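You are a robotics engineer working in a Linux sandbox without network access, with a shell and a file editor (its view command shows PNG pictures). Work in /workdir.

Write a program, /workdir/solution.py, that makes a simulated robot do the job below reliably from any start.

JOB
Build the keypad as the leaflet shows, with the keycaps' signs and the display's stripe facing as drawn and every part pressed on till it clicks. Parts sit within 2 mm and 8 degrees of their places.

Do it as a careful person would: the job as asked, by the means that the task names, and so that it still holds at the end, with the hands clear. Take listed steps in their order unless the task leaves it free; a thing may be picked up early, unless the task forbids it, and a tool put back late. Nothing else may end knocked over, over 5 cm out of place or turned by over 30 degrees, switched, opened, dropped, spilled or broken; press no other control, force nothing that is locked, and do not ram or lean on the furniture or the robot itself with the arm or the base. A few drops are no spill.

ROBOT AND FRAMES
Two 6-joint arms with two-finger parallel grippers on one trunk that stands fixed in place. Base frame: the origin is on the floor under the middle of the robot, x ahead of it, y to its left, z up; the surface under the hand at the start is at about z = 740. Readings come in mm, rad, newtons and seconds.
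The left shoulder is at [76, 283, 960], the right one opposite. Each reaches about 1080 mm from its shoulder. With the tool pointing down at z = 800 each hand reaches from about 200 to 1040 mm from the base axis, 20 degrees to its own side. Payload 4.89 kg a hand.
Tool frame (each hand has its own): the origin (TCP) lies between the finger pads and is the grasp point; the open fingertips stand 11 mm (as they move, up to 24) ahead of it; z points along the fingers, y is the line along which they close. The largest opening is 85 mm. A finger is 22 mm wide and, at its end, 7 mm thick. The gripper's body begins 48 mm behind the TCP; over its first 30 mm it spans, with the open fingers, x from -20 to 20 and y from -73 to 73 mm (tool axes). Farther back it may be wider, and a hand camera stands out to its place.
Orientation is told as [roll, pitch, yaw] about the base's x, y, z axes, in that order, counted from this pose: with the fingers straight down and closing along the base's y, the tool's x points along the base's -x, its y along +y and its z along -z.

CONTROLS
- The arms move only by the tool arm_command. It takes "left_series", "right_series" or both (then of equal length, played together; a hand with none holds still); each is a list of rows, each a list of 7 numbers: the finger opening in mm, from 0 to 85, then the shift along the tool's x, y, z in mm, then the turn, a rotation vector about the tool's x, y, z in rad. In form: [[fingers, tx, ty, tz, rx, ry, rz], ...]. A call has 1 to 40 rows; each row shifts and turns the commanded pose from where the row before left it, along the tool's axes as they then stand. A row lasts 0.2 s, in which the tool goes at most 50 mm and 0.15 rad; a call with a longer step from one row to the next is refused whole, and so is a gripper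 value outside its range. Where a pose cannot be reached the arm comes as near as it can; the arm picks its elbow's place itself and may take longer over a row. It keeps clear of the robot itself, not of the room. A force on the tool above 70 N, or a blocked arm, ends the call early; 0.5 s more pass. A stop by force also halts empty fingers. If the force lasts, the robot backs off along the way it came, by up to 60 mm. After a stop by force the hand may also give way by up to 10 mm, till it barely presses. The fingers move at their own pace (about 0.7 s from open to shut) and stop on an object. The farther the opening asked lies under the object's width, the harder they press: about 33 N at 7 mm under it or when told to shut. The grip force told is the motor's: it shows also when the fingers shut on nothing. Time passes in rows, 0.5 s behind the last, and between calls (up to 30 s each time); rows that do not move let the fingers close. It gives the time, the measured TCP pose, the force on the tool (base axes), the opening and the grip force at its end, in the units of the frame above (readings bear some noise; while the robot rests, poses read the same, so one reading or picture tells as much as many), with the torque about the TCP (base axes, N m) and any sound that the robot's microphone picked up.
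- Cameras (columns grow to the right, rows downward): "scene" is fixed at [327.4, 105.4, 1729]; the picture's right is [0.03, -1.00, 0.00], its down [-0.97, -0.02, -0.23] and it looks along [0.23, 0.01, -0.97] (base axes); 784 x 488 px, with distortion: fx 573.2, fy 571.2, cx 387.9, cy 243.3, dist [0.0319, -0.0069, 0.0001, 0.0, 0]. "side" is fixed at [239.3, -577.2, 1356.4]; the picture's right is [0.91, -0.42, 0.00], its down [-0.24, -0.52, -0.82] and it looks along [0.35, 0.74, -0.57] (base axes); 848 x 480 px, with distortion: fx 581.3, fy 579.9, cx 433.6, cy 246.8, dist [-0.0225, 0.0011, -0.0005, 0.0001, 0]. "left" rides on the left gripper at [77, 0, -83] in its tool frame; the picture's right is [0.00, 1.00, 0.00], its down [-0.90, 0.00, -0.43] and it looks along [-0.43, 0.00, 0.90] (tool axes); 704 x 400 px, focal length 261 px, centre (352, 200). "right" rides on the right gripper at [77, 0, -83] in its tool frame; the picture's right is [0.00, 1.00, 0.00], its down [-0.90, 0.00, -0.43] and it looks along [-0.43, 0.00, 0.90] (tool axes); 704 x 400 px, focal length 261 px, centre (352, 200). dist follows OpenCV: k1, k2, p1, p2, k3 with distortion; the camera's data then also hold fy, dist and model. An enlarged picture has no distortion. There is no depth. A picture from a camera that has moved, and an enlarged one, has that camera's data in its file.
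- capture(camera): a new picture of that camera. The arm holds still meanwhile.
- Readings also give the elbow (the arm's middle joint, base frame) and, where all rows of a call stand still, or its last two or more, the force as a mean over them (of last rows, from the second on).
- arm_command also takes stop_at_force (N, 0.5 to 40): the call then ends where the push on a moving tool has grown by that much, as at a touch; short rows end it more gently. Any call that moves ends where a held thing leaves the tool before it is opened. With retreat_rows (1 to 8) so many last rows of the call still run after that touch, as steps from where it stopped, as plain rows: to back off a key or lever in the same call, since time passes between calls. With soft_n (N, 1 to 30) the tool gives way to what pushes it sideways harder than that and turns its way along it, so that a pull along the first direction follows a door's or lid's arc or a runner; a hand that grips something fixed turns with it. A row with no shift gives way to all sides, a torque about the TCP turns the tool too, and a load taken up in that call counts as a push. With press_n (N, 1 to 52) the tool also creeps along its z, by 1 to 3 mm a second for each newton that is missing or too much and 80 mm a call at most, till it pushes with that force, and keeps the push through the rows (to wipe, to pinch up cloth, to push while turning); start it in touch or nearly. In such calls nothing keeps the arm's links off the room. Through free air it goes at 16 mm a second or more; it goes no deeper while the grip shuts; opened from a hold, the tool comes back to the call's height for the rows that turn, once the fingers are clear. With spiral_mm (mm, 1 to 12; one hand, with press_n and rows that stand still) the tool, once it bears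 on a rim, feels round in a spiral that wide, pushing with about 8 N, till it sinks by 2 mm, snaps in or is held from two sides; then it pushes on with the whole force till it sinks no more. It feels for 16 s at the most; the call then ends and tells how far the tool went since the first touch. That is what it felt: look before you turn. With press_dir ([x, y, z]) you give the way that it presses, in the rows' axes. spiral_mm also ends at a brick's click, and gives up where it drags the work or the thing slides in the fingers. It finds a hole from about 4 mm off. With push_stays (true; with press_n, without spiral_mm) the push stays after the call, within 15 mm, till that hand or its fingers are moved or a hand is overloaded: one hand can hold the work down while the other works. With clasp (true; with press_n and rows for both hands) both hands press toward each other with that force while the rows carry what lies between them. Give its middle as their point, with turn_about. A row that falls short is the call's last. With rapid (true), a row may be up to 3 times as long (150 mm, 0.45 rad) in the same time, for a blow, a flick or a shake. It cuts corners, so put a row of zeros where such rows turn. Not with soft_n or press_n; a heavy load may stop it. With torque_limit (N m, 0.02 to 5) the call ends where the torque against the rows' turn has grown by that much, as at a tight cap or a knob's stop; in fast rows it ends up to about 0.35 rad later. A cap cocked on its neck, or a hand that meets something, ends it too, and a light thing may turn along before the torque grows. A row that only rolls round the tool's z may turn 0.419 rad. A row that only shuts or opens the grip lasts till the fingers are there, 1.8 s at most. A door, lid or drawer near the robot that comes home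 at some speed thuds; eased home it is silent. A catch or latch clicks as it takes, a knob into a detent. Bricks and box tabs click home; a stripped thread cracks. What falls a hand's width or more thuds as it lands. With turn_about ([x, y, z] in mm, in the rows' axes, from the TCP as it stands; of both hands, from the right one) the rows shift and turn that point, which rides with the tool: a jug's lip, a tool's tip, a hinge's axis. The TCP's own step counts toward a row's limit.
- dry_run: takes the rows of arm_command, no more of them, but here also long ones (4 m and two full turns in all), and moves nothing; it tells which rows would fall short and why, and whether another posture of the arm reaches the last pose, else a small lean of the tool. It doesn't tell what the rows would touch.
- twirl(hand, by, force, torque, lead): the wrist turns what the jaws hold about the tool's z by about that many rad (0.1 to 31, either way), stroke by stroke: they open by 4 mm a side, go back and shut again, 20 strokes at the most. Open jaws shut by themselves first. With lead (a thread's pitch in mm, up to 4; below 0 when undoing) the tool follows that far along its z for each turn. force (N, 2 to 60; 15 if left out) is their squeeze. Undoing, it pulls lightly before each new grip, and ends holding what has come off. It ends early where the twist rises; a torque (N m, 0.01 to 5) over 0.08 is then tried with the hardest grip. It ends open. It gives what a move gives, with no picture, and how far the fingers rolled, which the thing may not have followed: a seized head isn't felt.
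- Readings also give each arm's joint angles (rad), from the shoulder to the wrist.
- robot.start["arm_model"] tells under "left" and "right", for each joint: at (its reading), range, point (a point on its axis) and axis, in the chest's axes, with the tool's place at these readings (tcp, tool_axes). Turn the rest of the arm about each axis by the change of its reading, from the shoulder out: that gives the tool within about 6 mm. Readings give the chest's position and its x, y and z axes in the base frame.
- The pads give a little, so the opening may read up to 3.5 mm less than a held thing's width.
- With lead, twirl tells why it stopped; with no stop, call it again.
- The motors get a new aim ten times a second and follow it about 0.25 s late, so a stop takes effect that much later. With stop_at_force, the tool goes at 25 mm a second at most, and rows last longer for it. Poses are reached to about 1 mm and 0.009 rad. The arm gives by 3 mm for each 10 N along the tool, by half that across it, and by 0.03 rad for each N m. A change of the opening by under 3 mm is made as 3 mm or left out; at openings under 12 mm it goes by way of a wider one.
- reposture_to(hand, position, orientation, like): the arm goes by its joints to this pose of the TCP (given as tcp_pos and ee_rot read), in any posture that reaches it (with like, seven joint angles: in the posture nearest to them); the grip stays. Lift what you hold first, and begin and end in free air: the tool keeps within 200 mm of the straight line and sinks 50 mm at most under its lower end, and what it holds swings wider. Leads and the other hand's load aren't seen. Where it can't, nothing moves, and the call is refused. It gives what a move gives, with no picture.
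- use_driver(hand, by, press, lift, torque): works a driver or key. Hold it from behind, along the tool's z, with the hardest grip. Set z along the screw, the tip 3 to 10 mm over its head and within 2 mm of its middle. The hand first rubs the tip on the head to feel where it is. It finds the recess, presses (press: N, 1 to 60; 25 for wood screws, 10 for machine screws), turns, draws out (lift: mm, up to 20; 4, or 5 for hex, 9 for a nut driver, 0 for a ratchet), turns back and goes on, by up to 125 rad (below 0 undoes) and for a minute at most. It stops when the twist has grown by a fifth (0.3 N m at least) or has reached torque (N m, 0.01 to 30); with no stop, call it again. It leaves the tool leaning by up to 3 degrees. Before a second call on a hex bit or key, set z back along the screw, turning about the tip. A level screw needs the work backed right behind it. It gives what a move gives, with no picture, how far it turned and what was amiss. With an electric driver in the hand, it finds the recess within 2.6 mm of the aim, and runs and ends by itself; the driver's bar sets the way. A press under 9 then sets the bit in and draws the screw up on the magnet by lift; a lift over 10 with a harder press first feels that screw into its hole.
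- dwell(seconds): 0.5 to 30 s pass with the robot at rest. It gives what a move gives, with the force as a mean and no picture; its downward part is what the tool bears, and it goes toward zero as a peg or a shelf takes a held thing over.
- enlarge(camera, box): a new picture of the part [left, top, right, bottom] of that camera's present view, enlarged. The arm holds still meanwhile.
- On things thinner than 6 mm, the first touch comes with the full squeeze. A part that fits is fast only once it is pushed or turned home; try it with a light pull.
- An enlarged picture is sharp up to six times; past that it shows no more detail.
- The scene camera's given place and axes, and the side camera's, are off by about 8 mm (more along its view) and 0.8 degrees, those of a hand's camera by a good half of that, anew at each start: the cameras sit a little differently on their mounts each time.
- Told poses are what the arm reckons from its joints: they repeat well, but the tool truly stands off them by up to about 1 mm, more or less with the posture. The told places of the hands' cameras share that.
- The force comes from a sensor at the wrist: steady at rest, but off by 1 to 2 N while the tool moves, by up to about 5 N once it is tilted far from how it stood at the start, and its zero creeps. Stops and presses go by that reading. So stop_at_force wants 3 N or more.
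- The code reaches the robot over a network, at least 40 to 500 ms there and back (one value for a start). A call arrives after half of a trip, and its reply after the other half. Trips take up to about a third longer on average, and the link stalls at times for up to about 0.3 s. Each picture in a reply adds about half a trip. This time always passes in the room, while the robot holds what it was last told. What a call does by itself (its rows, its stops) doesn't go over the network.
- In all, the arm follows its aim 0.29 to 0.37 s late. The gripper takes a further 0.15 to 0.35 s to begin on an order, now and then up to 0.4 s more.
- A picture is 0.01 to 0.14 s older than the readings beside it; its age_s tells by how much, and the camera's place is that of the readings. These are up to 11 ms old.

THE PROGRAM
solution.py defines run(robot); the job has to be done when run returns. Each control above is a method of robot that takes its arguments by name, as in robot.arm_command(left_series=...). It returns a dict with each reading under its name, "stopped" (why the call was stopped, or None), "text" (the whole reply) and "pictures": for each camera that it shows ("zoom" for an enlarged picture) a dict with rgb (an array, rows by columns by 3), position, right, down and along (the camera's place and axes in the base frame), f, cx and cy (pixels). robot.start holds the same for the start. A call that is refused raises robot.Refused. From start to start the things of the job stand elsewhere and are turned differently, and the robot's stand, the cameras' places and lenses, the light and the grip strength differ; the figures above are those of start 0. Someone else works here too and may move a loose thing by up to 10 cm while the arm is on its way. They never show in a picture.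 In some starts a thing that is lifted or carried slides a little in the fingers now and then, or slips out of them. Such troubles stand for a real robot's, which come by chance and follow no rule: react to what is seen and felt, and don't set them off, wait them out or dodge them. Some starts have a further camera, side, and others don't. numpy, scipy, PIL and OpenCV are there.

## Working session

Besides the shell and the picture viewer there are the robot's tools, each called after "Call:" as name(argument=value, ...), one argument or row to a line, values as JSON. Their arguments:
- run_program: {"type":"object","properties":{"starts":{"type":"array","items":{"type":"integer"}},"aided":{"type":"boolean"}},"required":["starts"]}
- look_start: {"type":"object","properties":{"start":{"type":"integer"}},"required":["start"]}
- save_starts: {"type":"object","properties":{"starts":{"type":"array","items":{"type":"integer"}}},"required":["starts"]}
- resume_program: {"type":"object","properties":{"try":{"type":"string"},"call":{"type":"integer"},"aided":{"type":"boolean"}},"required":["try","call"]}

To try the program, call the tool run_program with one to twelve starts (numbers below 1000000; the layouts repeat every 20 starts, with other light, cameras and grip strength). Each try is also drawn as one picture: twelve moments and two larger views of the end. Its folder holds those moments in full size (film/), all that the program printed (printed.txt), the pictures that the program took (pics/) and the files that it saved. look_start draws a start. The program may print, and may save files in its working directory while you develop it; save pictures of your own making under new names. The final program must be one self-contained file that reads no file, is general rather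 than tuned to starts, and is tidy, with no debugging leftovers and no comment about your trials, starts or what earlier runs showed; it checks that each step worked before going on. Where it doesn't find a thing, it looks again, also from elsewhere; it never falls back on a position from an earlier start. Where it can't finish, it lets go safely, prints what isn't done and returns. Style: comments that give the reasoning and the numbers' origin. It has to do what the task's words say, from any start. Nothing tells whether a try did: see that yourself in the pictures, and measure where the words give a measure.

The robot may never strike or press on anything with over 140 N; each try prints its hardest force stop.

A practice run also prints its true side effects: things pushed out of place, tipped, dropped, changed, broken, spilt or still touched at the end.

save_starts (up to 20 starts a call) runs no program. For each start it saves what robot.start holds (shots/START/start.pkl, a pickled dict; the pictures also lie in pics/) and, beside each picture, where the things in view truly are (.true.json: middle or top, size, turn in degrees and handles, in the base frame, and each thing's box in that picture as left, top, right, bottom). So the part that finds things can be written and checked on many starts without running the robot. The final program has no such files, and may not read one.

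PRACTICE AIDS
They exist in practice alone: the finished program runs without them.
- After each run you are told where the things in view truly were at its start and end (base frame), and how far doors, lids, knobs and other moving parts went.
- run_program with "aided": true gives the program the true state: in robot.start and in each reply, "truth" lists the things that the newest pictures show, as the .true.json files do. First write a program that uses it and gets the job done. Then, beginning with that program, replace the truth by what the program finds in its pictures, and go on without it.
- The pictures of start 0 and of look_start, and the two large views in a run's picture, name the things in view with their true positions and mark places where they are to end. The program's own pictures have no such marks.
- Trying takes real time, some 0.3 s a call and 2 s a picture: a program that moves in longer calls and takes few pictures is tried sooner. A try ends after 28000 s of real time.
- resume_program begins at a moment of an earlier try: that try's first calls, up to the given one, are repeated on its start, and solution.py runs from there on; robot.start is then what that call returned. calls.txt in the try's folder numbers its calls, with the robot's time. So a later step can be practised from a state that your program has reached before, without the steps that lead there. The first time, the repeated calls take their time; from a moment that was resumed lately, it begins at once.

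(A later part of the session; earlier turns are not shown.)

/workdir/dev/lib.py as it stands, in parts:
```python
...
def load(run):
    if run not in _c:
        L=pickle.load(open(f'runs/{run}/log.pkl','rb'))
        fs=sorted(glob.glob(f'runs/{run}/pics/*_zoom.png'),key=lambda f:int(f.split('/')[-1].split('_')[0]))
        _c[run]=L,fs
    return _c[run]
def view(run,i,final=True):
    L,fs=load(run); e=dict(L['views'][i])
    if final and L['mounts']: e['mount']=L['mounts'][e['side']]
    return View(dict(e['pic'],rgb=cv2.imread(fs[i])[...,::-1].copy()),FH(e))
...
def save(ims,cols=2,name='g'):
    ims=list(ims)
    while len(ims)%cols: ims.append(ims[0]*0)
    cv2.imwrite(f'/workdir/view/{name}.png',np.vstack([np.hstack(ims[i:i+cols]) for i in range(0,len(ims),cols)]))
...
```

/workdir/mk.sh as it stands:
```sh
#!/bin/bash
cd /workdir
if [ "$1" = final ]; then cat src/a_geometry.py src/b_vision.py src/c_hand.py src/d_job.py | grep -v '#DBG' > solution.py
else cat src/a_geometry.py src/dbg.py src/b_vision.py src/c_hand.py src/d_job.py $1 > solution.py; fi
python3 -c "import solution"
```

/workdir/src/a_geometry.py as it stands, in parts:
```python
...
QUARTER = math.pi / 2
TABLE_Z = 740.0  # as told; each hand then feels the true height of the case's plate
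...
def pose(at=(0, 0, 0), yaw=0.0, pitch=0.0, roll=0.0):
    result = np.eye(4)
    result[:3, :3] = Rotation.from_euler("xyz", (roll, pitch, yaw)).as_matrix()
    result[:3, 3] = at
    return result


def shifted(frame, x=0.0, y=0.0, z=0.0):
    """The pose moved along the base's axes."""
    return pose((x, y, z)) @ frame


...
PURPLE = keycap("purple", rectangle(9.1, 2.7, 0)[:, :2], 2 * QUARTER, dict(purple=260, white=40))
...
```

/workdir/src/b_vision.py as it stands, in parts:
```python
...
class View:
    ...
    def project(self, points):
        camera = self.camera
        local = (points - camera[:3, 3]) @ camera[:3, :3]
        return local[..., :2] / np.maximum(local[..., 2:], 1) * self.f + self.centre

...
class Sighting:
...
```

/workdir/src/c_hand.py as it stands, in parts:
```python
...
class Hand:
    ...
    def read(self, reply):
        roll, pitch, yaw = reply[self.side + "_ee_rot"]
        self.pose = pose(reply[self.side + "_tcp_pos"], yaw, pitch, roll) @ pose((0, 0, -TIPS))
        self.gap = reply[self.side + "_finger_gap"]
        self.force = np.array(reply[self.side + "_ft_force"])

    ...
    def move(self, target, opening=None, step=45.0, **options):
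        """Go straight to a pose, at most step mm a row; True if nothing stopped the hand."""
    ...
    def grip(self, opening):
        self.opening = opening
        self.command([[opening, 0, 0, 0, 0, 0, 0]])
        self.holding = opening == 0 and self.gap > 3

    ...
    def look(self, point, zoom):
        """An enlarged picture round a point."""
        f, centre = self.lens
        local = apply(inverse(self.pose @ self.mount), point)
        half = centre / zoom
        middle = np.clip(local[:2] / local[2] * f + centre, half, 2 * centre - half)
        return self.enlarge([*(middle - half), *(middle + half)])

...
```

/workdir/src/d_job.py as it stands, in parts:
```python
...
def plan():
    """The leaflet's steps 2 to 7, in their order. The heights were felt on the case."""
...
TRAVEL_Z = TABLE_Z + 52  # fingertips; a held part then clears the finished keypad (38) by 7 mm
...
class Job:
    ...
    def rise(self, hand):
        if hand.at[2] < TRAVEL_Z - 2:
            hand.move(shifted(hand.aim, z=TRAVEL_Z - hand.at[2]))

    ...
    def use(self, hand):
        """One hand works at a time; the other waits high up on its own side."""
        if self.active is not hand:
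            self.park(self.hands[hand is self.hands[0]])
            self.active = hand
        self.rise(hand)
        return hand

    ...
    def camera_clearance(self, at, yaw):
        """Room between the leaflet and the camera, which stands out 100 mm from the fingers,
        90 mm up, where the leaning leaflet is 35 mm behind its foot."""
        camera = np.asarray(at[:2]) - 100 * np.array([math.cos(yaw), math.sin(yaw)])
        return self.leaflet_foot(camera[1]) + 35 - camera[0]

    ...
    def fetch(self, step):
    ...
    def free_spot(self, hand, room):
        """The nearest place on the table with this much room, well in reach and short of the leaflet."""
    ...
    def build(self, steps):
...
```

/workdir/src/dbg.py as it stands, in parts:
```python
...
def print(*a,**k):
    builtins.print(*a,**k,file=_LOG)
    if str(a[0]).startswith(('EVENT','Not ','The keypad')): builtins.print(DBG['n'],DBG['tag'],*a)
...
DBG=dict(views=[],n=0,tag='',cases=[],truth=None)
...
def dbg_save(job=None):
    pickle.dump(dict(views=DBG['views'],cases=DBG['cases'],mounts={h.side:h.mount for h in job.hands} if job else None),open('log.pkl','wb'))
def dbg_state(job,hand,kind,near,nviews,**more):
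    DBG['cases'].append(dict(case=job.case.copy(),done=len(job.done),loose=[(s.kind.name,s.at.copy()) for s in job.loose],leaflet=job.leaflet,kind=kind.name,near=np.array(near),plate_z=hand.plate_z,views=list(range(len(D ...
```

```bash
cd /workdir && cat src/dbg.py src/x_drop.py dev/lib.py dev/t12.py; ls dev runs
```

```text
import pickle,builtins
_LOG=open('log.txt','w',buffering=1) if __name__!='solution' else None
def print(*a,**k):
    builtins.print(*a,**k,file=_LOG)
    if str(a[0]).startswith(('EVENT','Not ','The keypad')): builtins.print(DBG['n'],DBG['tag'],*a)
np.set_printoptions(suppress=True,linewidth=200,precision=2)
DBG=dict(views=[],n=0,tag='',cases=[],truth=None)
def P6(T): return '(%.1f %.1f %.1f | %.1f %.1f %.1f)'%(*T[:3,3],*np.degrees(Rotation.from_matrix(T[:3,:3]).as_euler('xyz')))
def dbg_call(h,rows,options,r):
    DBG['n']+=1; DBG['truth']=r.get('truth')
    snd='HEARD '+str(r['heard']) if r.get('heard') else ''
    print('   #%d'%DBG['n'],h.side[0],len(rows),P6(h.pose),'gap',h.gap,'F',h.force,options or '',(r['stopped'] or '')[:95],snd)
def dbg_view(h,pic):
    DBG['n']+=1; print('   #%d view %d'%(DBG['n'],len(DBG['views'])))
    DBG['views'].append(dict(n=DBG['n'],pic={k:v for k,v in pic.items() if k!='rgb'},side=h.side,pose=h.pose.copy(),gap=h.gap,mount=h.mount.copy(),tag=DBG['tag']))
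def dbg_save(job=None):
    pickle.dump(dict(views=DBG['views'],cases=DBG['cases'],mounts={h.side:h.mount for h in job.hands} if job else None),open('log.pkl','wb'))
def dbg_state(job,hand,kind,near,nviews,**more):
    DBG['cases'].append(dict(case=job.case.copy(),done=len(job.done),loose=[(s.kind.name,s.at.copy()) for s in job.loose],leaflet=job.leaflet,kind=kind.name,near=np.array(near),plate_z=hand.plate_z,views=list(range(len(DBG['views'])-nviews,len(DBG['views']))),truth=DBG['truth'],**more))

def run(robot):
    job, steps = Job(robot), plan()
    rng = np.random.default_rng(int(robot.start["pictures"]["scene"]["rgb"].sum()) % 100000)
    order = dict(zip((0,1,2,3,4,5,6,7,8,9,10,11), (1,3,5,7,8,9,11,11,14,16,16,17)))
    k = order[int(rng.integers(12))]
    try:
        job.build(steps[:k])
        step = steps[k]
        DBG["tag"] = step.label
        hand, held = job.fetch(step)
        job.rise(hand)
        spot = apply(job.case, (rng.uniform(-55, 55), rng.uniform(-45, 35), 0))
        yaw = yaw_of(job.case @ job.placings(hand, step, held)[1] @ inverse(held)) + rng.uniform(-.6, .6)
        d = (spot[:2] - hand.at[:2]) / apart(spot, hand.at)
        hand.move(pose((*(spot[:2] - 40 * d), TRAVEL_Z), yaw), step=25)
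        hand.holding = False
        hand.move(pose((*(spot[:2] + 25 * d), TRAVEL_Z), yaw), step=16, opening=40)
        near = spot
        for yaw, ahead in ((-2.0, 0), (0, 0), (2.0, 0), (1.57, 70)):
            if job.camera_clearance(near, yaw) < 15: yaw = np.clip(yaw, -1.5, 1.5)
            hand.move(pose((*near[:2], TABLE_Z + 62), yaw) @ pose((ahead, 0, 0)), opening=85)
            hand.look(np.r_[near[:2], TABLE_Z + 25], 1.6)
        dbg_state(job, hand, step.kind, near, 4)
    except (Trouble, Dropped) as trouble:
        print("Not finished:", trouble)
    finally:
        dbg_save(job)
import sys,glob,pickle,os
sys.path.insert(0,'/workdir')
os.chdir('/workdir')
from solution import *
import builtins; print=builtins.print
class FH:
    def __init__(s,e): s.pose=e['pose']; s.gap=e['gap']; s.mount=e['mount']; s.side=e['side']; s.plate_z=759.5; s.calibrated=True
    fingers=Hand.fingers
_c={}
def load(run):
    if run not in _c:
        L=pickle.load(open(f'runs/{run}/log.pkl','rb'))
        fs=sorted(glob.glob(f'runs/{run}/pics/*_zoom.png'),key=lambda f:int(f.split('/')[-1].split('_')[0]))
        _c[run]=L,fs
    return _c[run]
def view(run,i,final=True):
    L,fs=load(run); e=dict(L['views'][i])
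    if final and L['mounts']: e['mount']=L['mounts'][e['side']]
    return View(dict(e['pic'],rgb=cv2.imread(fs[i])[...,::-1].copy()),FH(e))
def draw(v,shape,frame,k=2,gain=1.0,crop=None,img=None,col=(0,255,0)):
    im=cv2.resize(np.clip(v.rgb[...,::-1]*gain,0,255).astype('u1'),None,fx=k,fy=k,interpolation=cv2.INTER_CUBIC) if img is None else img
    if shape is not None:
        a,b=outline(v,shape,frame)
        for p,q in zip(v.project(apply(frame,a)),v.project(apply(frame,b))):
            cv2.line(im,tuple(((p+.5)*k*16-8).astype(int)),tuple(((q+.5)*k*16-8).astype(int)),col,1,cv2.LINE_AA,4)
    if crop:
        c=(v.project(apply(frame,(0,0,7)))*k).astype(int); im=cv2.getRectSubPix(im,crop,tuple(map(float,c)))
    return im
def save(ims,cols=2,name='g'):
    ims=list(ims)
    while len(ims)%cols: ims.append(ims[0]*0)
    cv2.imwrite(f'/workdir/view/{name}.png',np.vstack([np.hstack(ims[i:i+cols]) for i in range(0,len(ims),cols)]))
def T(x,y,z,yaw=0): return pose((x,y,z),math.radians(yaw))
exec(open('/workdir/dev/lib.py').read())
import collections
steps=plan()
def known(c):
    C=c['case']; S=[('wall',apply(C,np.vstack([rectangle(*CASE_SIZE,0),rectangle(*CASE_SIZE,-19.6)]))),('plate',apply(C,rectangle(*CASE_SIZE,0)))]
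    S+=[('hole',apply(C,m)) for m in CASE.marks[1:]]
    up=[('nut',apply(C,np.vstack([circle(12,0),circle(12,2),circle(6,13)])+(*s,0))) for s in SHAFTS]
    for st in steps[:c['done']]:
        f=C@st.seat; sh=st.kind.shape
        for i,s in list(enumerate(sh.solids))[::-1]:
            if apply(st.seat,s)[:,2].max()>0.1: up.append((f'{st.kind.name[:6]}{i}',apply(f,s)))
        up+=[(st.kind.name[:6]+'sign',apply(f,m)) for m in sh.marks]
    return S+sorted(up,key=lambda e:e[1][:,2].max())
D=collections.defaultdict(list)
for s in (1,2,5,6,7,9,10,11,13,14,15):
    run=f'018_start{s}'; c=load(run)[0]['cases'][0]
    for i in c['views']:
        v=view(run,i); K=known(c); lab=np.zeros(v.hidden.shape,'u1'); names=['wood']+[k for k,_ in K]
        for j,(k,p) in enumerate(K): cv2.fillConvexPoly(lab,cv2.convexHull(v.project(p).round().astype('i4')),j+1)
        t=tints(v); ok=(cv2.erode(lab,np.ones((5,5)))==cv2.dilate(lab,np.ones((5,5))))&(v.hidden==0)
        pl=np.median(t[ok&(lab==2)],0)
        for j,k in enumerate(names):
            x=t[ok&(lab==j)]
            if len(x): D[k].append(x[np.random.randint(len(x),size=60)]); D[k+'-rel'].append(x[np.random.randint(len(x),size=60)]-pl)
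for k in sorted(D):
    if k.endswith('rel') and k[:5] not in('plate','wall-','hole-','switc','white','black','displ','nut-r'): continue
    x=np.vstack(D[k]); print('%-16s'%k,*[np.percentile(x[:,i],(5,25,50,75,95)).round(2) for i in range(3)])
dev:
base.py
cal0.pkl
coarse.py
grid.py
lib.py
mont.py
pics.py
sec.py
t1.py
t10.py
t11.py
t12.py
t2.py
t3.py
t4.py
t5.py
t6.py
t7.py
t8.py
t9.py
truth.py
vis0.py

runs:
002_start16
002_start6
002_start8
002_start9
003_start0
004_start0
005_start0
006_start20
006_start21
006_start22
006_start23
006_start24
006_start25
006_start26
006_start27
006_start28
006_start29
007_start0
008_start0
009_start0
010_start0
010_start1
010_start2
010_start3
011_start0
011_start1
011_start2
011_start3
012_start2
013_start0
013_start3
013_start4
013_start5
013_start6
013_start7
014_start5
015_start6
016_start6
017_start3
017_start4
017_start6
017_start7
017_start8
017_start9
018_start1
018_start10
018_start11
018_start12
018_start13
018_start14
018_start15
018_start2
018_start5
018_start6
018_start7
018_start9
```

```bash
cd /workdir && cat > dev/t13.py <<'EOF'
exec(open('/workdir/dev/lib.py').read())
ims=[]
for s in (2,5,7,13):
    run=f'018_start{s}'; c=load(run)[0]['cases'][0]
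    print(s,c['kind'],c['done'])
    for i in c['views']:
        v=view(run,i); ims.append(cv2.resize(v.rgb[...,::-1],None,fx=0.7,fy=0.7,interpolation=cv2.INTER_AREA))
print(v.rgb.shape, v.f)
save(ims,4)
print(c['truth'][:3])
EOF
python3 dev/t13.py
```

```text
2 orange keycap 14
5 switch 5
7 black keycap 16
13 white keycap 11
(400, 704, 3) 417.4
[{'name': 'keypad case', 'centre': [590.0, 86.0, 756.0], 'size': [136.0, 112.0, 33.0], 'yaw': -86.0, 'tilt': 0, 'foot_top_z': [740.0, 773.0]}, {'name': 'key switch', 'centre': [553.0, 97.0, 763.0], 'size': [16.0, 16.0, 15.0], 'yaw': 4.0, 'tilt': 0, 'foot_top_z': [755.0, 770.0]}, {'name': 'key switch', 'centre': [551.0, 124.0, 763.0], 'size': [16.0, 16.0, 15.0], 'yaw': -86.0, 'tilt': 0, 'foot_top_z': [755.0, 770.0]}]
```

View /workdir/view/g.png

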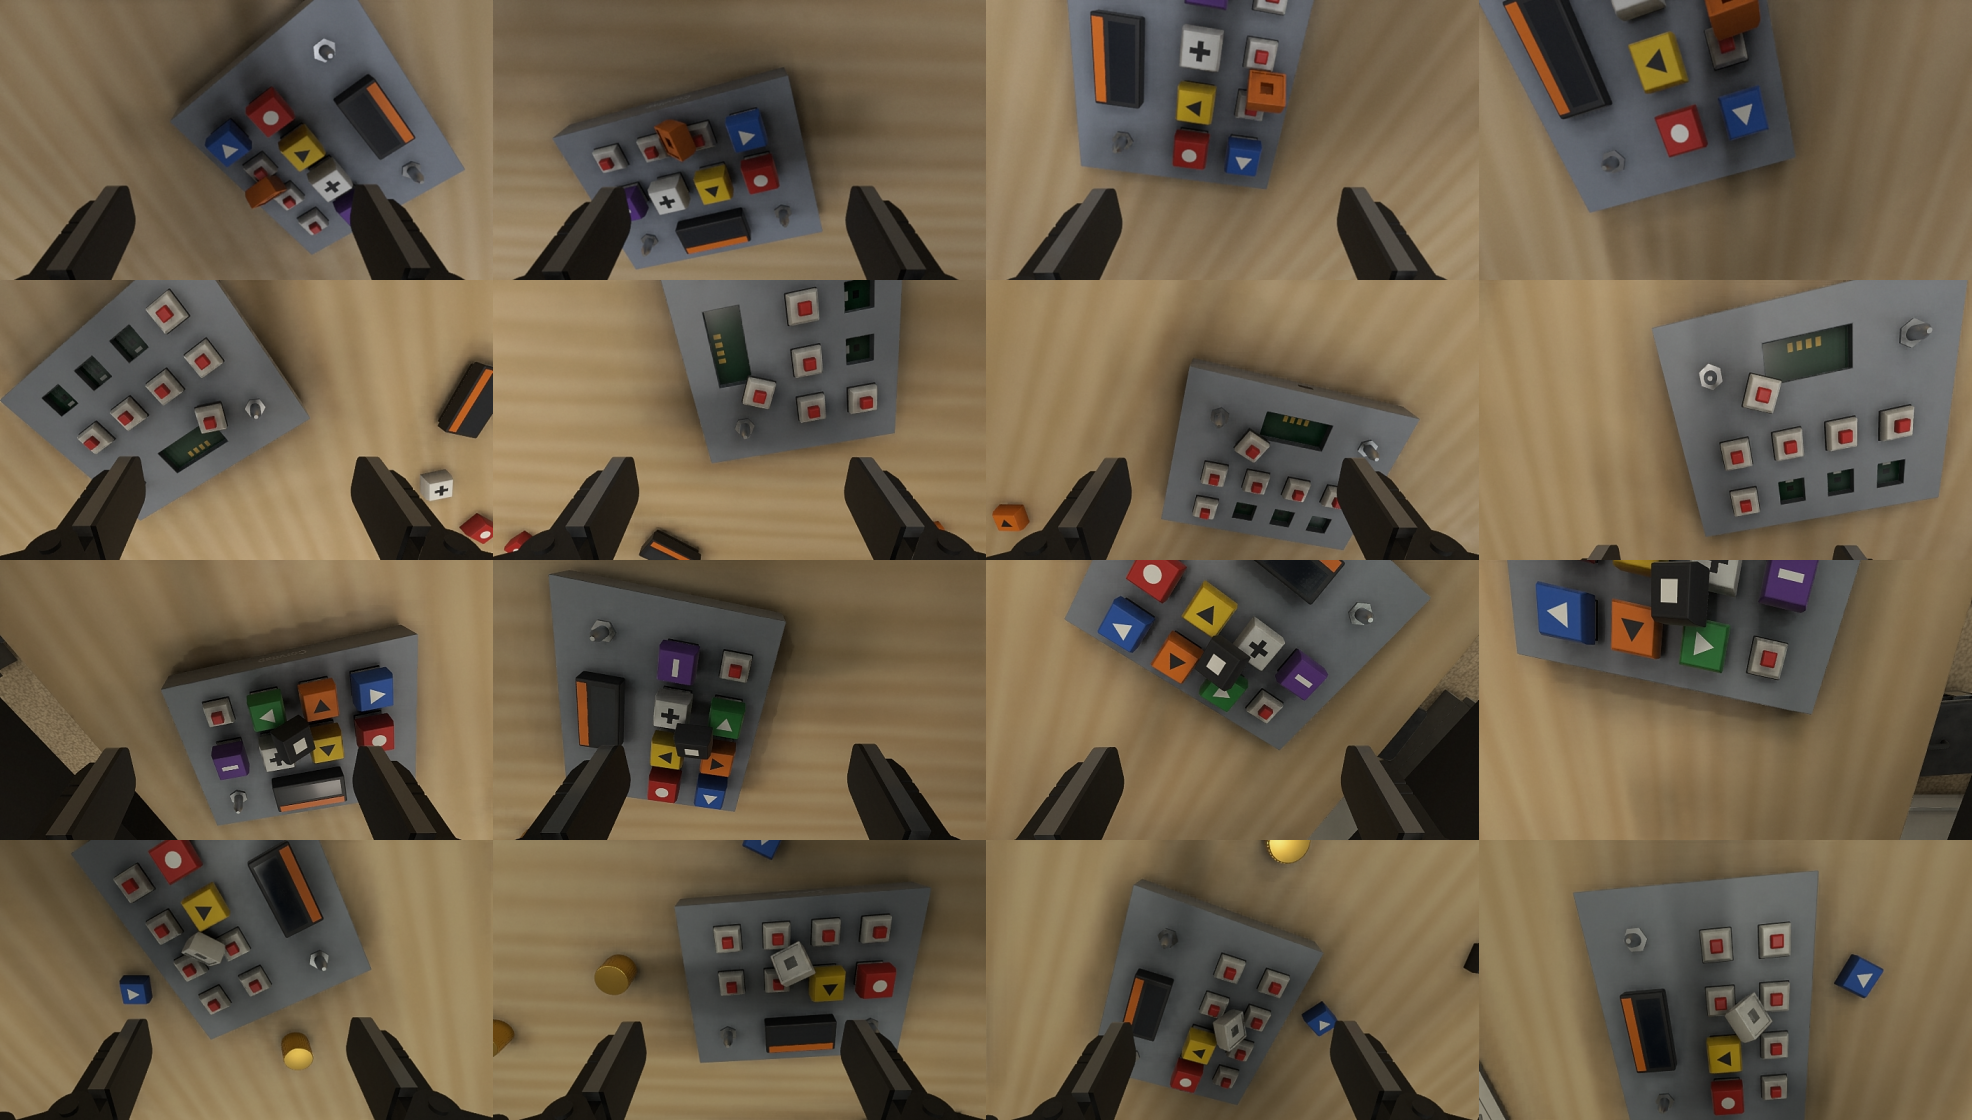

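```bash
cd /workdir && cat > src/x_lean.py <<'EOF'

def rows_to(hand, target, n=12):
    rows=[]
    class Fake:
        def arm_command(s, **k): raise StopIteration(k)
    real=hand.robot; hand.robot=Fake()
    try: hand.move(target)
    except StopIteration as e: rows=e.args[0]
    hand.robot=real
    return rows
def run(robot):
    job = Job(robot)
    hand = job.hands[0]
    job.use(hand)
    first=True
    for spot in ((400,0),(400,200),(400,350),(520,0),(520,200),(520,350),(640,0),(640,200),(640,350),(760,200)):
        for lean in (60,-35):
            out=''
            for yaw in range(-180,180,30):
                y=math.radians(yaw)
                hand.move(pose((*spot,TABLE_Z+130),y)) if lean==60 or True else None
                r=robot.dry_run(**rows_to(hand,pose((*spot,TABLE_Z+12),y,math.radians(lean))))
                t=r['text']
                if first or ('short' in t and not DBG.get('s')):
                    print('EVENT',list(r.keys()),t[:500]); DBG['s']=not first
                    first=False
                print(spot,lean,yaw,t[:300].replace('\n',' '))
EOF
./mk.sh src/x_lean.py
```

```text
(no output)
```

Call:
run_program(
  starts=[0],
)

```text
start 0: the program ran to its end; ended at 548 s after 481 calls; force stops 0; side effects: none; picture: runs/019_start0/film.png
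truly, at the start (base frame, mm): keypad case middle [516.0, -12.0, 756.0], turned 179.0 degrees; key switch middle [546.0, 353.0, 748.0], turned 155.0 degrees; key switch middle [575.0, 97.0, 748.0], turned -66.0 degrees; key switch middle [509.0, 254.0, 748.0], turned 119.0 degrees; key switch middle [733.0, 48.0, 748.0], turned -95.0 degrees; key switch middle [645.0, 86.0, 748.0], turned 75.0 degrees; key switch middle [479.0, 77.0, 748.0], turned -161.0 degrees; key switch middle [719.0, -49.0, 748.0], turned 6.0 degrees; key switch middle [525.0, 181.0, 748.0], turned 65.0 degrees; red keycap middle [722.0, -108.0, 745.0], turned -48.0 degrees; yellow keycap middle [769.0, -149.0, 745.0], turned 36.0 degrees; white keycap middle [719.0, 199.0, 745.0], turned -30.0 degrees; purple keycap middle [690.0, 91.0, 745.0], turned -5.0 degrees; blue keycap middle [672.0, -116.0, 745.0], turned -5.0 degrees; orange keycap middle [603.0, -141.0, 745.0], turned 50.0 degrees; green keycap middle [566.0, -211.0, 745.0], turned -14.0 degrees
truly, at the end (base frame, mm): keypad case middle [516.0, -12.0, 756.0], turned 179.0 degrees; key switch middle [546.0, 353.0, 748.0], turned 155.0 degrees; key switch middle [575.0, 97.0, 748.0], turned -66.0 degrees; key switch middle [509.0, 254.0, 748.0], turned 119.0 degrees; key switch middle [733.0, 48.0, 748.0], turned -95.0 degrees; key switch middle [645.0, 86.0, 748.0], turned 75.0 degrees; key switch middle [479.0, 77.0, 748.0], turned -161.0 degrees; key switch middle [719.0, -49.0, 748.0], turned 6.0 degrees; key switch middle [525.0, 181.0, 748.0], turned 65.0 degrees; red keycap middle [722.0, -108.0, 745.0], turned -48.0 degrees; yellow keycap middle [769.0, -149.0, 745.0], turned 36.0 degrees; white keycap middle [719.0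, 199.0, 745.0], turned -30.0 degrees; purple keycap middle [690.0, 91.0, 745.0], turned -5.0 degrees; blue keycap middle [672.0, -116.0, 745.0], turned -5.0 degrees; orange keycap middle [603.0, -141.0, 745.0], turned 50.0 degrees; green keycap middle [566.0, -211.0, 745.0], turned -14.0 degrees
2  EVENT ['stopped', 'text', 'left hand would fall short', 'pictures'] left hand would fall short: row 8 (row 8: the arm would meet the robot's body; short by 14.0 mm and 0.122 rad; no clear posture reaches the last pose from here; it does with the tool turned by [0.122, 0.0, 0.227] rad about the base axes)
13  EVENT ['stopped', 'text', 'left hand would fall short', 'pictures'] left hand would fall short: row 7, 8 (row 7: the arm would meet the robot's body; short by 5.0 mm and 0.035 rad; another posture of the arm reaches the last pose)
```

```bash
cd /workdir && grep -v '#' runs/019_start0/log.txt | grep -v EVENT | awk '{k=$1 $2 " " $3; s=($0 ~ /would fall short/)?(($0 ~ /another posture/)?"p":"X"):"."; a[k]=a[k] " " s} END{for(k in a) print k, a[k]}' | sort -k2,2 -k1,1; grep -v '#' runs/019_start0/log.txt | sed -n '4,8p;20,24p' | cut -c1-250
```

```text
(400,0) -35  . . . . . . . . . . . .
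(400,200) -35  . . . . X X . . . . . .
(400,350) -35  . . . . X p p X . . . .
(520,0) -35  . . . . . . . . . . . X
(520,200) -35  . . . . . . . . . . . .
(520,350) -35  . . . . . . . . . . . .
(640,0) -35  . . . . . . . . . . . .
(640,200) -35  . . . . . . . . . . . .
(640,350) -35  . . . . . . . . . . . .
(760,200) -35  . . . . . . . . . . . .
(400,0) 60  X . . . . . . . . . . p
(400,200) 60  p X . . . . . . . . p X
(400,350) 60  X p . . . . . . . . X X
(520,0) 60  . X . . . . . . . . . p
(520,200) 60  . . . . . . . . . . . .
(520,350) 60  p . . . . . . . . . . X
(640,0) 60  . . . . X X X . . . . .
(640,200) 60  . . . . . . . . . . . .
(640,350) 60  . . . . . . . . . . . .
(760,200) 60  . . X . X X X X . . . .
(400, 0) 60 -120 every row is in reach
(400, 0) 60 -90 every row is in reach
(400, 0) 60 -60 every row is in reach
(400, 0) 60 -30 every row is in reach
(400, 0) 60 0 every row is in reach
(400, 0) -35 -30 every row is in reach
(400, 0) -35 0 every row is in reach
(400, 0) -35 30 every row is in reach
(400, 0) -35 60 every row is in reach
(400, 0) -35 90 every row is in reach
```

```bash
cd /workdir && ./mk.sh && python3 dev/t12.py; cat > dev/t14.py <<'EOF'
exec(open('/workdir/dev/lib.py').read())
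ims=[]
for run in ('017_start3','017_start4','017_start8','018_start12'):
    L,fs=load(run)
    n=len(L['views'])
    i=[k for k in range(n) if L['views'][k]['gap']>80][0]
    print(run,n,[ (k,L['views'][k]['n']) for k in range(n-12,n)])
EOF
python3 dev/t14.py
```

```text
blue k0          [-0.74 -0.68 -0.62 -0.54 -0.37] [-0.91 -0.89 -0.86 -0.82 -0.73] [-1.49 -0.78 -0.49 -0.36 -0.23]
blue ksign       [-0.16 -0.15 -0.14 -0.13 -0.13] [-0.31 -0.25 -0.23 -0.21 -0.19] [0.27 0.4  0.47 0.56 0.67]
displa0          [-0.31 -0.2  -0.16 -0.14 -0.11] [-0.48 -0.35 -0.3  -0.27 -0.22] [-1.97 -1.43 -1.22 -1.02 -0.34]
displa0-rel      [-0.13 -0.02  0.01  0.03  0.06] [-0.18 -0.04 -0.    0.03  0.07] [-1.9  -1.29 -1.1  -0.92 -0.26]
displasign       [0.33 0.44 0.48 0.5  0.54] [0.12 0.42 0.57 0.69 0.85] [-0.63 -0.46 -0.36 -0.2   0.01]
displasign-rel   [0.51 0.61 0.65 0.68 0.71] [0.44 0.71 0.87 1.01 1.14] [-0.49 -0.34 -0.25 -0.12  0.14]
green 0          [-1.02 -0.97 -0.89 -0.82 -0.23] [-0.08  0.33  0.38  0.43  0.51] [-1.47 -1.02 -0.66 -0.54 -0.29]
green sign       [-0.19 -0.16 -0.14 -0.14 -0.13] [-0.24 -0.23 -0.22 -0.2  -0.18] [0.26 0.38 0.43 0.47 0.62]
hole             [-0.85 -0.54 -0.35 -0.23 -0.16] [-0.29 -0.21 -0.1   0.02  0.18] [-2.   -1.51 -1.2  -0.79 -0.07]
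hole-rel         [-0.67 -0.35 -0.18 -0.05  0.02] [0.01 0.09 0.2  0.32 0.48] [-1.94 -1.46 -1.15 -0.77 -0.02]
nut              [-0.19 -0.17 -0.15 -0.14 -0.1 ] [-0.32 -0.29 -0.27 -0.25 -0.2 ] [-0.74 -0.52 -0.35 -0.11  0.51]
nut-rel          [-0.02  0.    0.02  0.03  0.08] [-0.01  0.01  0.03  0.05  0.11] [-0.66 -0.44 -0.27 -0.06  0.57]
orange0          [0.37 0.48 0.49 0.52 0.57] [0.25 0.55 0.67 0.78 0.92] [-1.46 -0.82 -0.44 -0.25 -0.01]
orangesign       [-0.15 -0.13 -0.11  0.01  0.34] [-0.29 -0.27 -0.24 -0.18  0.21] [-1.35 -1.18 -1.04 -0.7  -0.65]
plate            [-0.19 -0.18 -0.17 -0.16 -0.14] [-0.33 -0.32 -0.3  -0.29 -0.26] [-0.54 -0.19 -0.07  0.04  0.19]
plate-rel        [-0.02 -0.01 -0.    0.01  0.03] [-0.02 -0.01 -0.    0.01  0.03] [-0.42 -0.11 -0.01  0.1   0.24]
purple0          [-0.17  0.21  0.25  0.28  0.32] [-1.05 -0.99 -0.95 -0.86 -0.27] [-1.54 -1.21 -0.78 -0.48 -0.22]
purplesign       [-0.15 -0.15 -0.14 -0.13 -0.09] [-0.33 -0.26 -0.25 -0.23 -0.22] [0.35 0.38 0.49 0.58 0.64]
red ke0          [0.62 0.94 1.01 1.1  1.2 ] [-0.24 -0.19 -0.15 -0.1  -0.02] [-1.57 -1.14 -0.78 -0.63 -0.27]
red kesign       [-0.14 -0.14 -0.13 -0.12 -0.05] [-0.25 -0.23 -0.22 -0.21 -0.19] [0.2  0.34 0.39 0.49 0.77]
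switch0          [0.   0.73 0.89 1.   1.11] [-0.23 -0.2  -0.18 -0.14 -0.09] [-1.2  -0.83 -0.6  -0.38 -0.01]
switch0-rel      [0.15 0.89 1.06 1.18 1.28] [0.07 0.1  0.12 0.16 0.21] [-1.12 -0.74 -0.51 -0.32  0.07]
switch1          [-0.15 -0.13 -0.12 -0.11 -0.06] [-0.25 -0.22 -0.21 -0.19 -0.17] [-0.78 -0.25  0.04  0.26  0.47]
switch1-rel      [0.02 0.05 0.06 0.07 0.11] [0.05 0.08 0.09 0.11 0.13] [-0.7  -0.18  0.12  0.32  0.54]
switch2          [-0.18 -0.18 -0.18 -0.17 -0.16] [-0.32 -0.3  -0.3  -0.29 -0.28] [-0.35 -0.35 -0.33 -0.33 -0.31]
switch2-rel      [-0.01 -0.01 -0.    0.01  0.01] [-0.02 -0.01  0.    0.01  0.02] [-0.32 -0.31 -0.3  -0.29 -0.27]
wall             [-0.1  -0.08 -0.06 -0.04 -0.02] [-0.2  -0.17 -0.13 -0.09 -0.04] [-0.54 -0.38 -0.29 -0.22 -0.12]
wall-rel         [0.08 0.1  0.11 0.13 0.15] [0.11 0.14 0.17 0.2  0.24] [-0.55 -0.32 -0.2  -0.12  0.01]
white 0          [-0.15 -0.13 -0.12 -0.1  -0.04] [-0.27 -0.25 -0.23 -0.2  -0.09] [-1.15 -0.36  0.08  0.36  0.66]
white 0-rel      [0.02 0.04 0.05 0.08 0.14] [0.03 0.06 0.08 0.12 0.23] [-1.05 -0.22  0.22  0.47  0.71]
white sign       [-0.15 -0.14 -0.13 -0.12 -0.09] [-0.29 -0.26 -0.25 -0.23 -0.21] [-1.39 -1.04 -0.67 -0.04  0.42]
white sign-rel   [0.03 0.04 0.04 0.05 0.07] [0.02 0.04 0.06 0.07 0.09] [-1.17 -0.95 -0.58  0.15  0.54]
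wood             [-0.02 -0.01  0.    0.01  0.02] [-0.03 -0.01 -0.    0.02  0.03] [-0.15 -0.03  0.    0.04  0.07]
yellow0          [0.03 0.06 0.07 0.09 0.15] [0.48 0.89 1.04 1.18 1.35] [-1.11 -0.63 -0.24 -0.    0.25]
yellowsign       [-0.14 -0.11 -0.09 -0.03  0.05] [-0.3  -0.27 -0.23 -0.04  0.57] [-1.42 -1.12 -0.91 -0.68 -0.49]
017_start3 120 [(108, 432), (109, 434), (110, 436), (111, 438), (112, 440), (113, 442), (114, 444), (115, 446), (116, 448), (117, 450), (118, 452), (119, 454)]
017_start4 85 [(73, 277), (74, 279), (75, 281), (76, 283), (77, 285), (78, 287), (79, 289), (80, 291), (81, 293), (82, 295), (83, 297), (84, 299)]
017_start8 116 [(104, 458), (105, 460), (106, 462), (107, 464), (108, 466), (109, 468), (110, 470), (111, 472), (112, 474), (113, 476), (114, 478), (115, 480)]
018_start12 83 [(71, 318), (72, 320), (73, 322), (74, 324), (75, 326), (76, 328), (77, 330), (78, 332), (79, 334), (80, 336), (81, 338), (82, 340)]
```

```bash
cd /workdir && cat > src/x_side.py <<'EOF'

def run(robot):
    job, steps = Job(robot), plan()
    try:
        job.build([])
        for k in (0, 8, 17, 11, 16, 10, 13):
            step = steps[k]
            DBG["tag"] = step.label
            try:
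                hand, held = job.fetch(step)
                job.rise(hand)
                spot = job.free_spot(hand, 80)
                yaw = hand.sign * QUARTER
                hand.move(pose((*spot, TRAVEL_Z + 10), yaw))
                hand.move(pose((*spot, TRAVEL_Z + 10), yaw, 1.25))
                hand.move(pose((*spot, TABLE_Z + 22), yaw, 1.25), step=8, stop_at_force=6)
                hand.grip(hand.gap + 12)
                hand.move(shifted(hand.aim, z=50))
            except Dropped:
                continue
            near = np.array(spot) - (0, 8 * hand.sign)
            for yaw, ahead in ((-2.0, 0), (0, 0), (2.0, 0), (1.57, 70)):
                if job.camera_clearance(near, yaw) < 15: yaw = np.clip(yaw, -1.5, 1.5)
                hand.move(pose((*near[:2], TABLE_Z + 55), yaw) @ pose((ahead, 0, 0)), opening=85)
                hand.look(np.r_[near[:2], TABLE_Z + 8], 2.5)
            dbg_state(job, hand, step.kind, near, 4)
            job.loose.append(Sighting(PURPLE, near))
    except (Trouble, Dropped) as trouble:
        print("Not finished:", trouble)
    finally:
        dbg_save(job)
EOF
./mk.sh src/x_side.py
```

```text
(no output)
```

Call:
run_program(
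  starts=[1,2],
  aided=true,
)

```text
start 1: the program ran to its end; ended at 342 s after 190 calls; force stops 0; side effects: none; picture: runs/020_start1/film.png
truly, at the start (base frame, mm): keypad case middle [543.0, 113.0, 756.0], turned -88.0 degrees; key switch middle [596.0, 391.0, 748.0], turned -116.0 degrees; key switch middle [436.0, 10.0, 748.0], turned -151.0 degrees; key switch middle [451.0, 248.0, 748.0], turned 124.0 degrees; key switch middle [634.0, 5.0, 748.0], turned 78.0 degrees; key switch middle [393.0, 185.0, 748.0], turned -141.0 degrees; key switch middle [594.0, 219.0, 748.0], turned 56.0 degrees; key switch middle [544.0, -60.0, 748.0], turned 162.0 degrees; key switch middle [649.0, -77.0, 748.0], turned 20.0 degrees; red keycap middle [661.0, -129.0, 745.0], turned -121.0 degrees; yellow keycap middle [740.0, -116.0, 745.0], turned -31.0 degrees; white keycap middle [676.0, 282.0, 745.0], turned -15.0 degrees; purple keycap middle [687.0, 98.0, 745.0], turned 126.0 degrees; blue keycap middle [375.0, -65.0, 745.0], turned 125.0 degrees; orange keycap middle [336.0, 56.0, 745.0], turned 133.0 degrees; green keycap middle [569.0, 2.0, 745.0], turned 176.0 degrees
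truly, at the end (base frame, mm):

start 2: the program ran to its end; ended at 325 s after 198 calls; force stops 0; side effects: none; picture: runs/020_start2/film.png
truly, at the start (base frame, mm): keypad case middle [539.0, 189.0, 756.0], turned -74.0 degrees; key switch middle [724.0, 5.0, 748.0], turned -13.0 degrees; key switch middle [599.0, 41.0, 748.0], turned -10.0 degrees; key switch middle [748.0, 138.0, 748.0], turned 118.0 degrees; key switch middle [524.0, -68.0, 748.0], turned -50.0 degrees; key switch middle [783.0, -147.0, 748.0], turned -72.0 degrees; key switch middle [645.0, -163.0, 748.0], turned 86.0 degrees; key switch middle [761.0, 47.0, 748.0], turned 128.0 degrees; key switch middle [720.0, 190.0, 748.0], turned 167.0 degrees; red keycap middle [653.0, -129.0, 745.0], turned -82.0 degrees; yellow keycap middle [654.0, -321.0, 745.0], turned 104.0 degrees; white keycap middle [637.0, -269.0, 745.0], turned -93.0 degrees; purple keycap middle [680.0, -82.0, 745.0], turned -69.0 degrees; blue keycap middle [563.0, -45.0, 745.0], turned 31.0 degrees; orange keycap middle [852.0, -185.0, 745.0], turned 170.0 degrees; green keycap middle [787.0, -60.0, 745.0], turned -104.0 degrees
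truly, at the end (base frame, mm): keypad case middle [539.0, 189.0, 756.0], turned -74.0 degrees; key switch middle [724.0, 5.0, 748.0], turned -13.0 degrees; key switch middle [493.0, 18.0, 747.0], turned 96.0 degrees; key switch middle [748.0, 138.0, 748.0], turned 118.0 degrees; key switch middle [524.0, -68.0, 748.0], turned -50.0 degrees; key switch middle [783.0, -147.0, 748.0], turned -72.0 degrees; key switch middle [645.0, -163.0, 748.0], turned 86.0 degrees; key switch middle [761.0, 47.0, 748.0], turned 128.0 degrees; key switch middle [720.0, 190.0, 748.0], turned 167.0 degrees; red keycap middle [653.0, -129.0, 745.0], turned -82.0 degrees; yellow keycap middle [649.0, -333.0, 749.0], turned -92.0 degrees; white keycap middle [703.0, -243.0, 749.0], turned -168.0 degrees; purple keycap middle [680.0, -82.0, 745.0], turned -69.0 degrees; blue keycap middle [425.0, -60.0, 745.0], turned 82.0 degrees; orange keycap middle [852.0, -185.0, 745.0], turned 170.0 degrees; green keycap middle [787.0, -60.0, 745.0], turned -104.0 degrees
108 white keycap EVENT take failed
```

```bash
cd /workdir && cat > dev/t13.py <<'EOF'
exec(open('/workdir/dev/lib.py').read())
for s in (1,2):
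    ims=[]
    run=f'020_start{s}'
    cs=load(run)[0]['cases']
    for c in cs:
        print(s,c['kind'],c['near'],[(t['name'],t['centre'],t['tilt']) for t in (c['truth'] or []) if t['tilt']>5])
        for i in c['views']:
            v=view(run,i); p=v.project(np.r_[c['near'],748]); ims.append(cv2.getRectSubPix(np.clip(v.rgb[...,::-1]*1.3,0,255).astype('u1'),(240,240),tuple(map(float,p))))
    save(ims,8,f'g{s}')
EOF
python3 dev/t13.py
```

```text
1 switch [670  18] [('key switch', [665.0, 3.0, 747.0], 101)]
1 display [540 282] [('key switch', [665.0, 3.0, 747.0], 101)]
1 knob [ 460 -132] [('key switch', [665.0, 3.0, 747.0], 101)]
1 white keycap [670 292] [('key switch', [665.0, 3.0, 747.0], 101), ('white keycap', [670.0, 317.0, 745.0], 180)]
1 black keycap [680 182] []
1 yellow keycap [ 700 -212] []
1 blue keycap [370 -62] []
2 switch [490  38] [('key switch', [493.0, 18.0, 747.0], 131)]
2 display [670  72] [('key switch', [493.0, 18.0, 747.0], 131)]
2 knob [580  42] [('key switch', [493.0, 18.0, 747.0], 131)]
2 white keycap [ 700 -232] [('key switch', [493.0, 18.0, 747.0], 131), ('white keycap', [703.0, -243.0, 749.0], 92)]
2 black keycap [ 520 -152] [('key switch', [493.0, 18.0, 747.0], 131), ('white keycap', [703.0, -243.0, 749.0], 92)]
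2 yellow keycap [ 650 -312] [('key switch', [493.0, 18.0, 747.0], 131), ('yellow keycap', [649.0, -333.0, 749.0], 92), ('white keycap', [703.0, -243.0, 749.0], 92)]
2 blue keycap [430 -32] [('key switch', [493.0, 18.0, 747.0], 131), ('yellow keycap', [649.0, -333.0, 749.0], 92), ('white keycap', [703.0, -243.0, 749.0], 92), ('blue keycap', [425.0, -60.0, 745.0], 180)]
```

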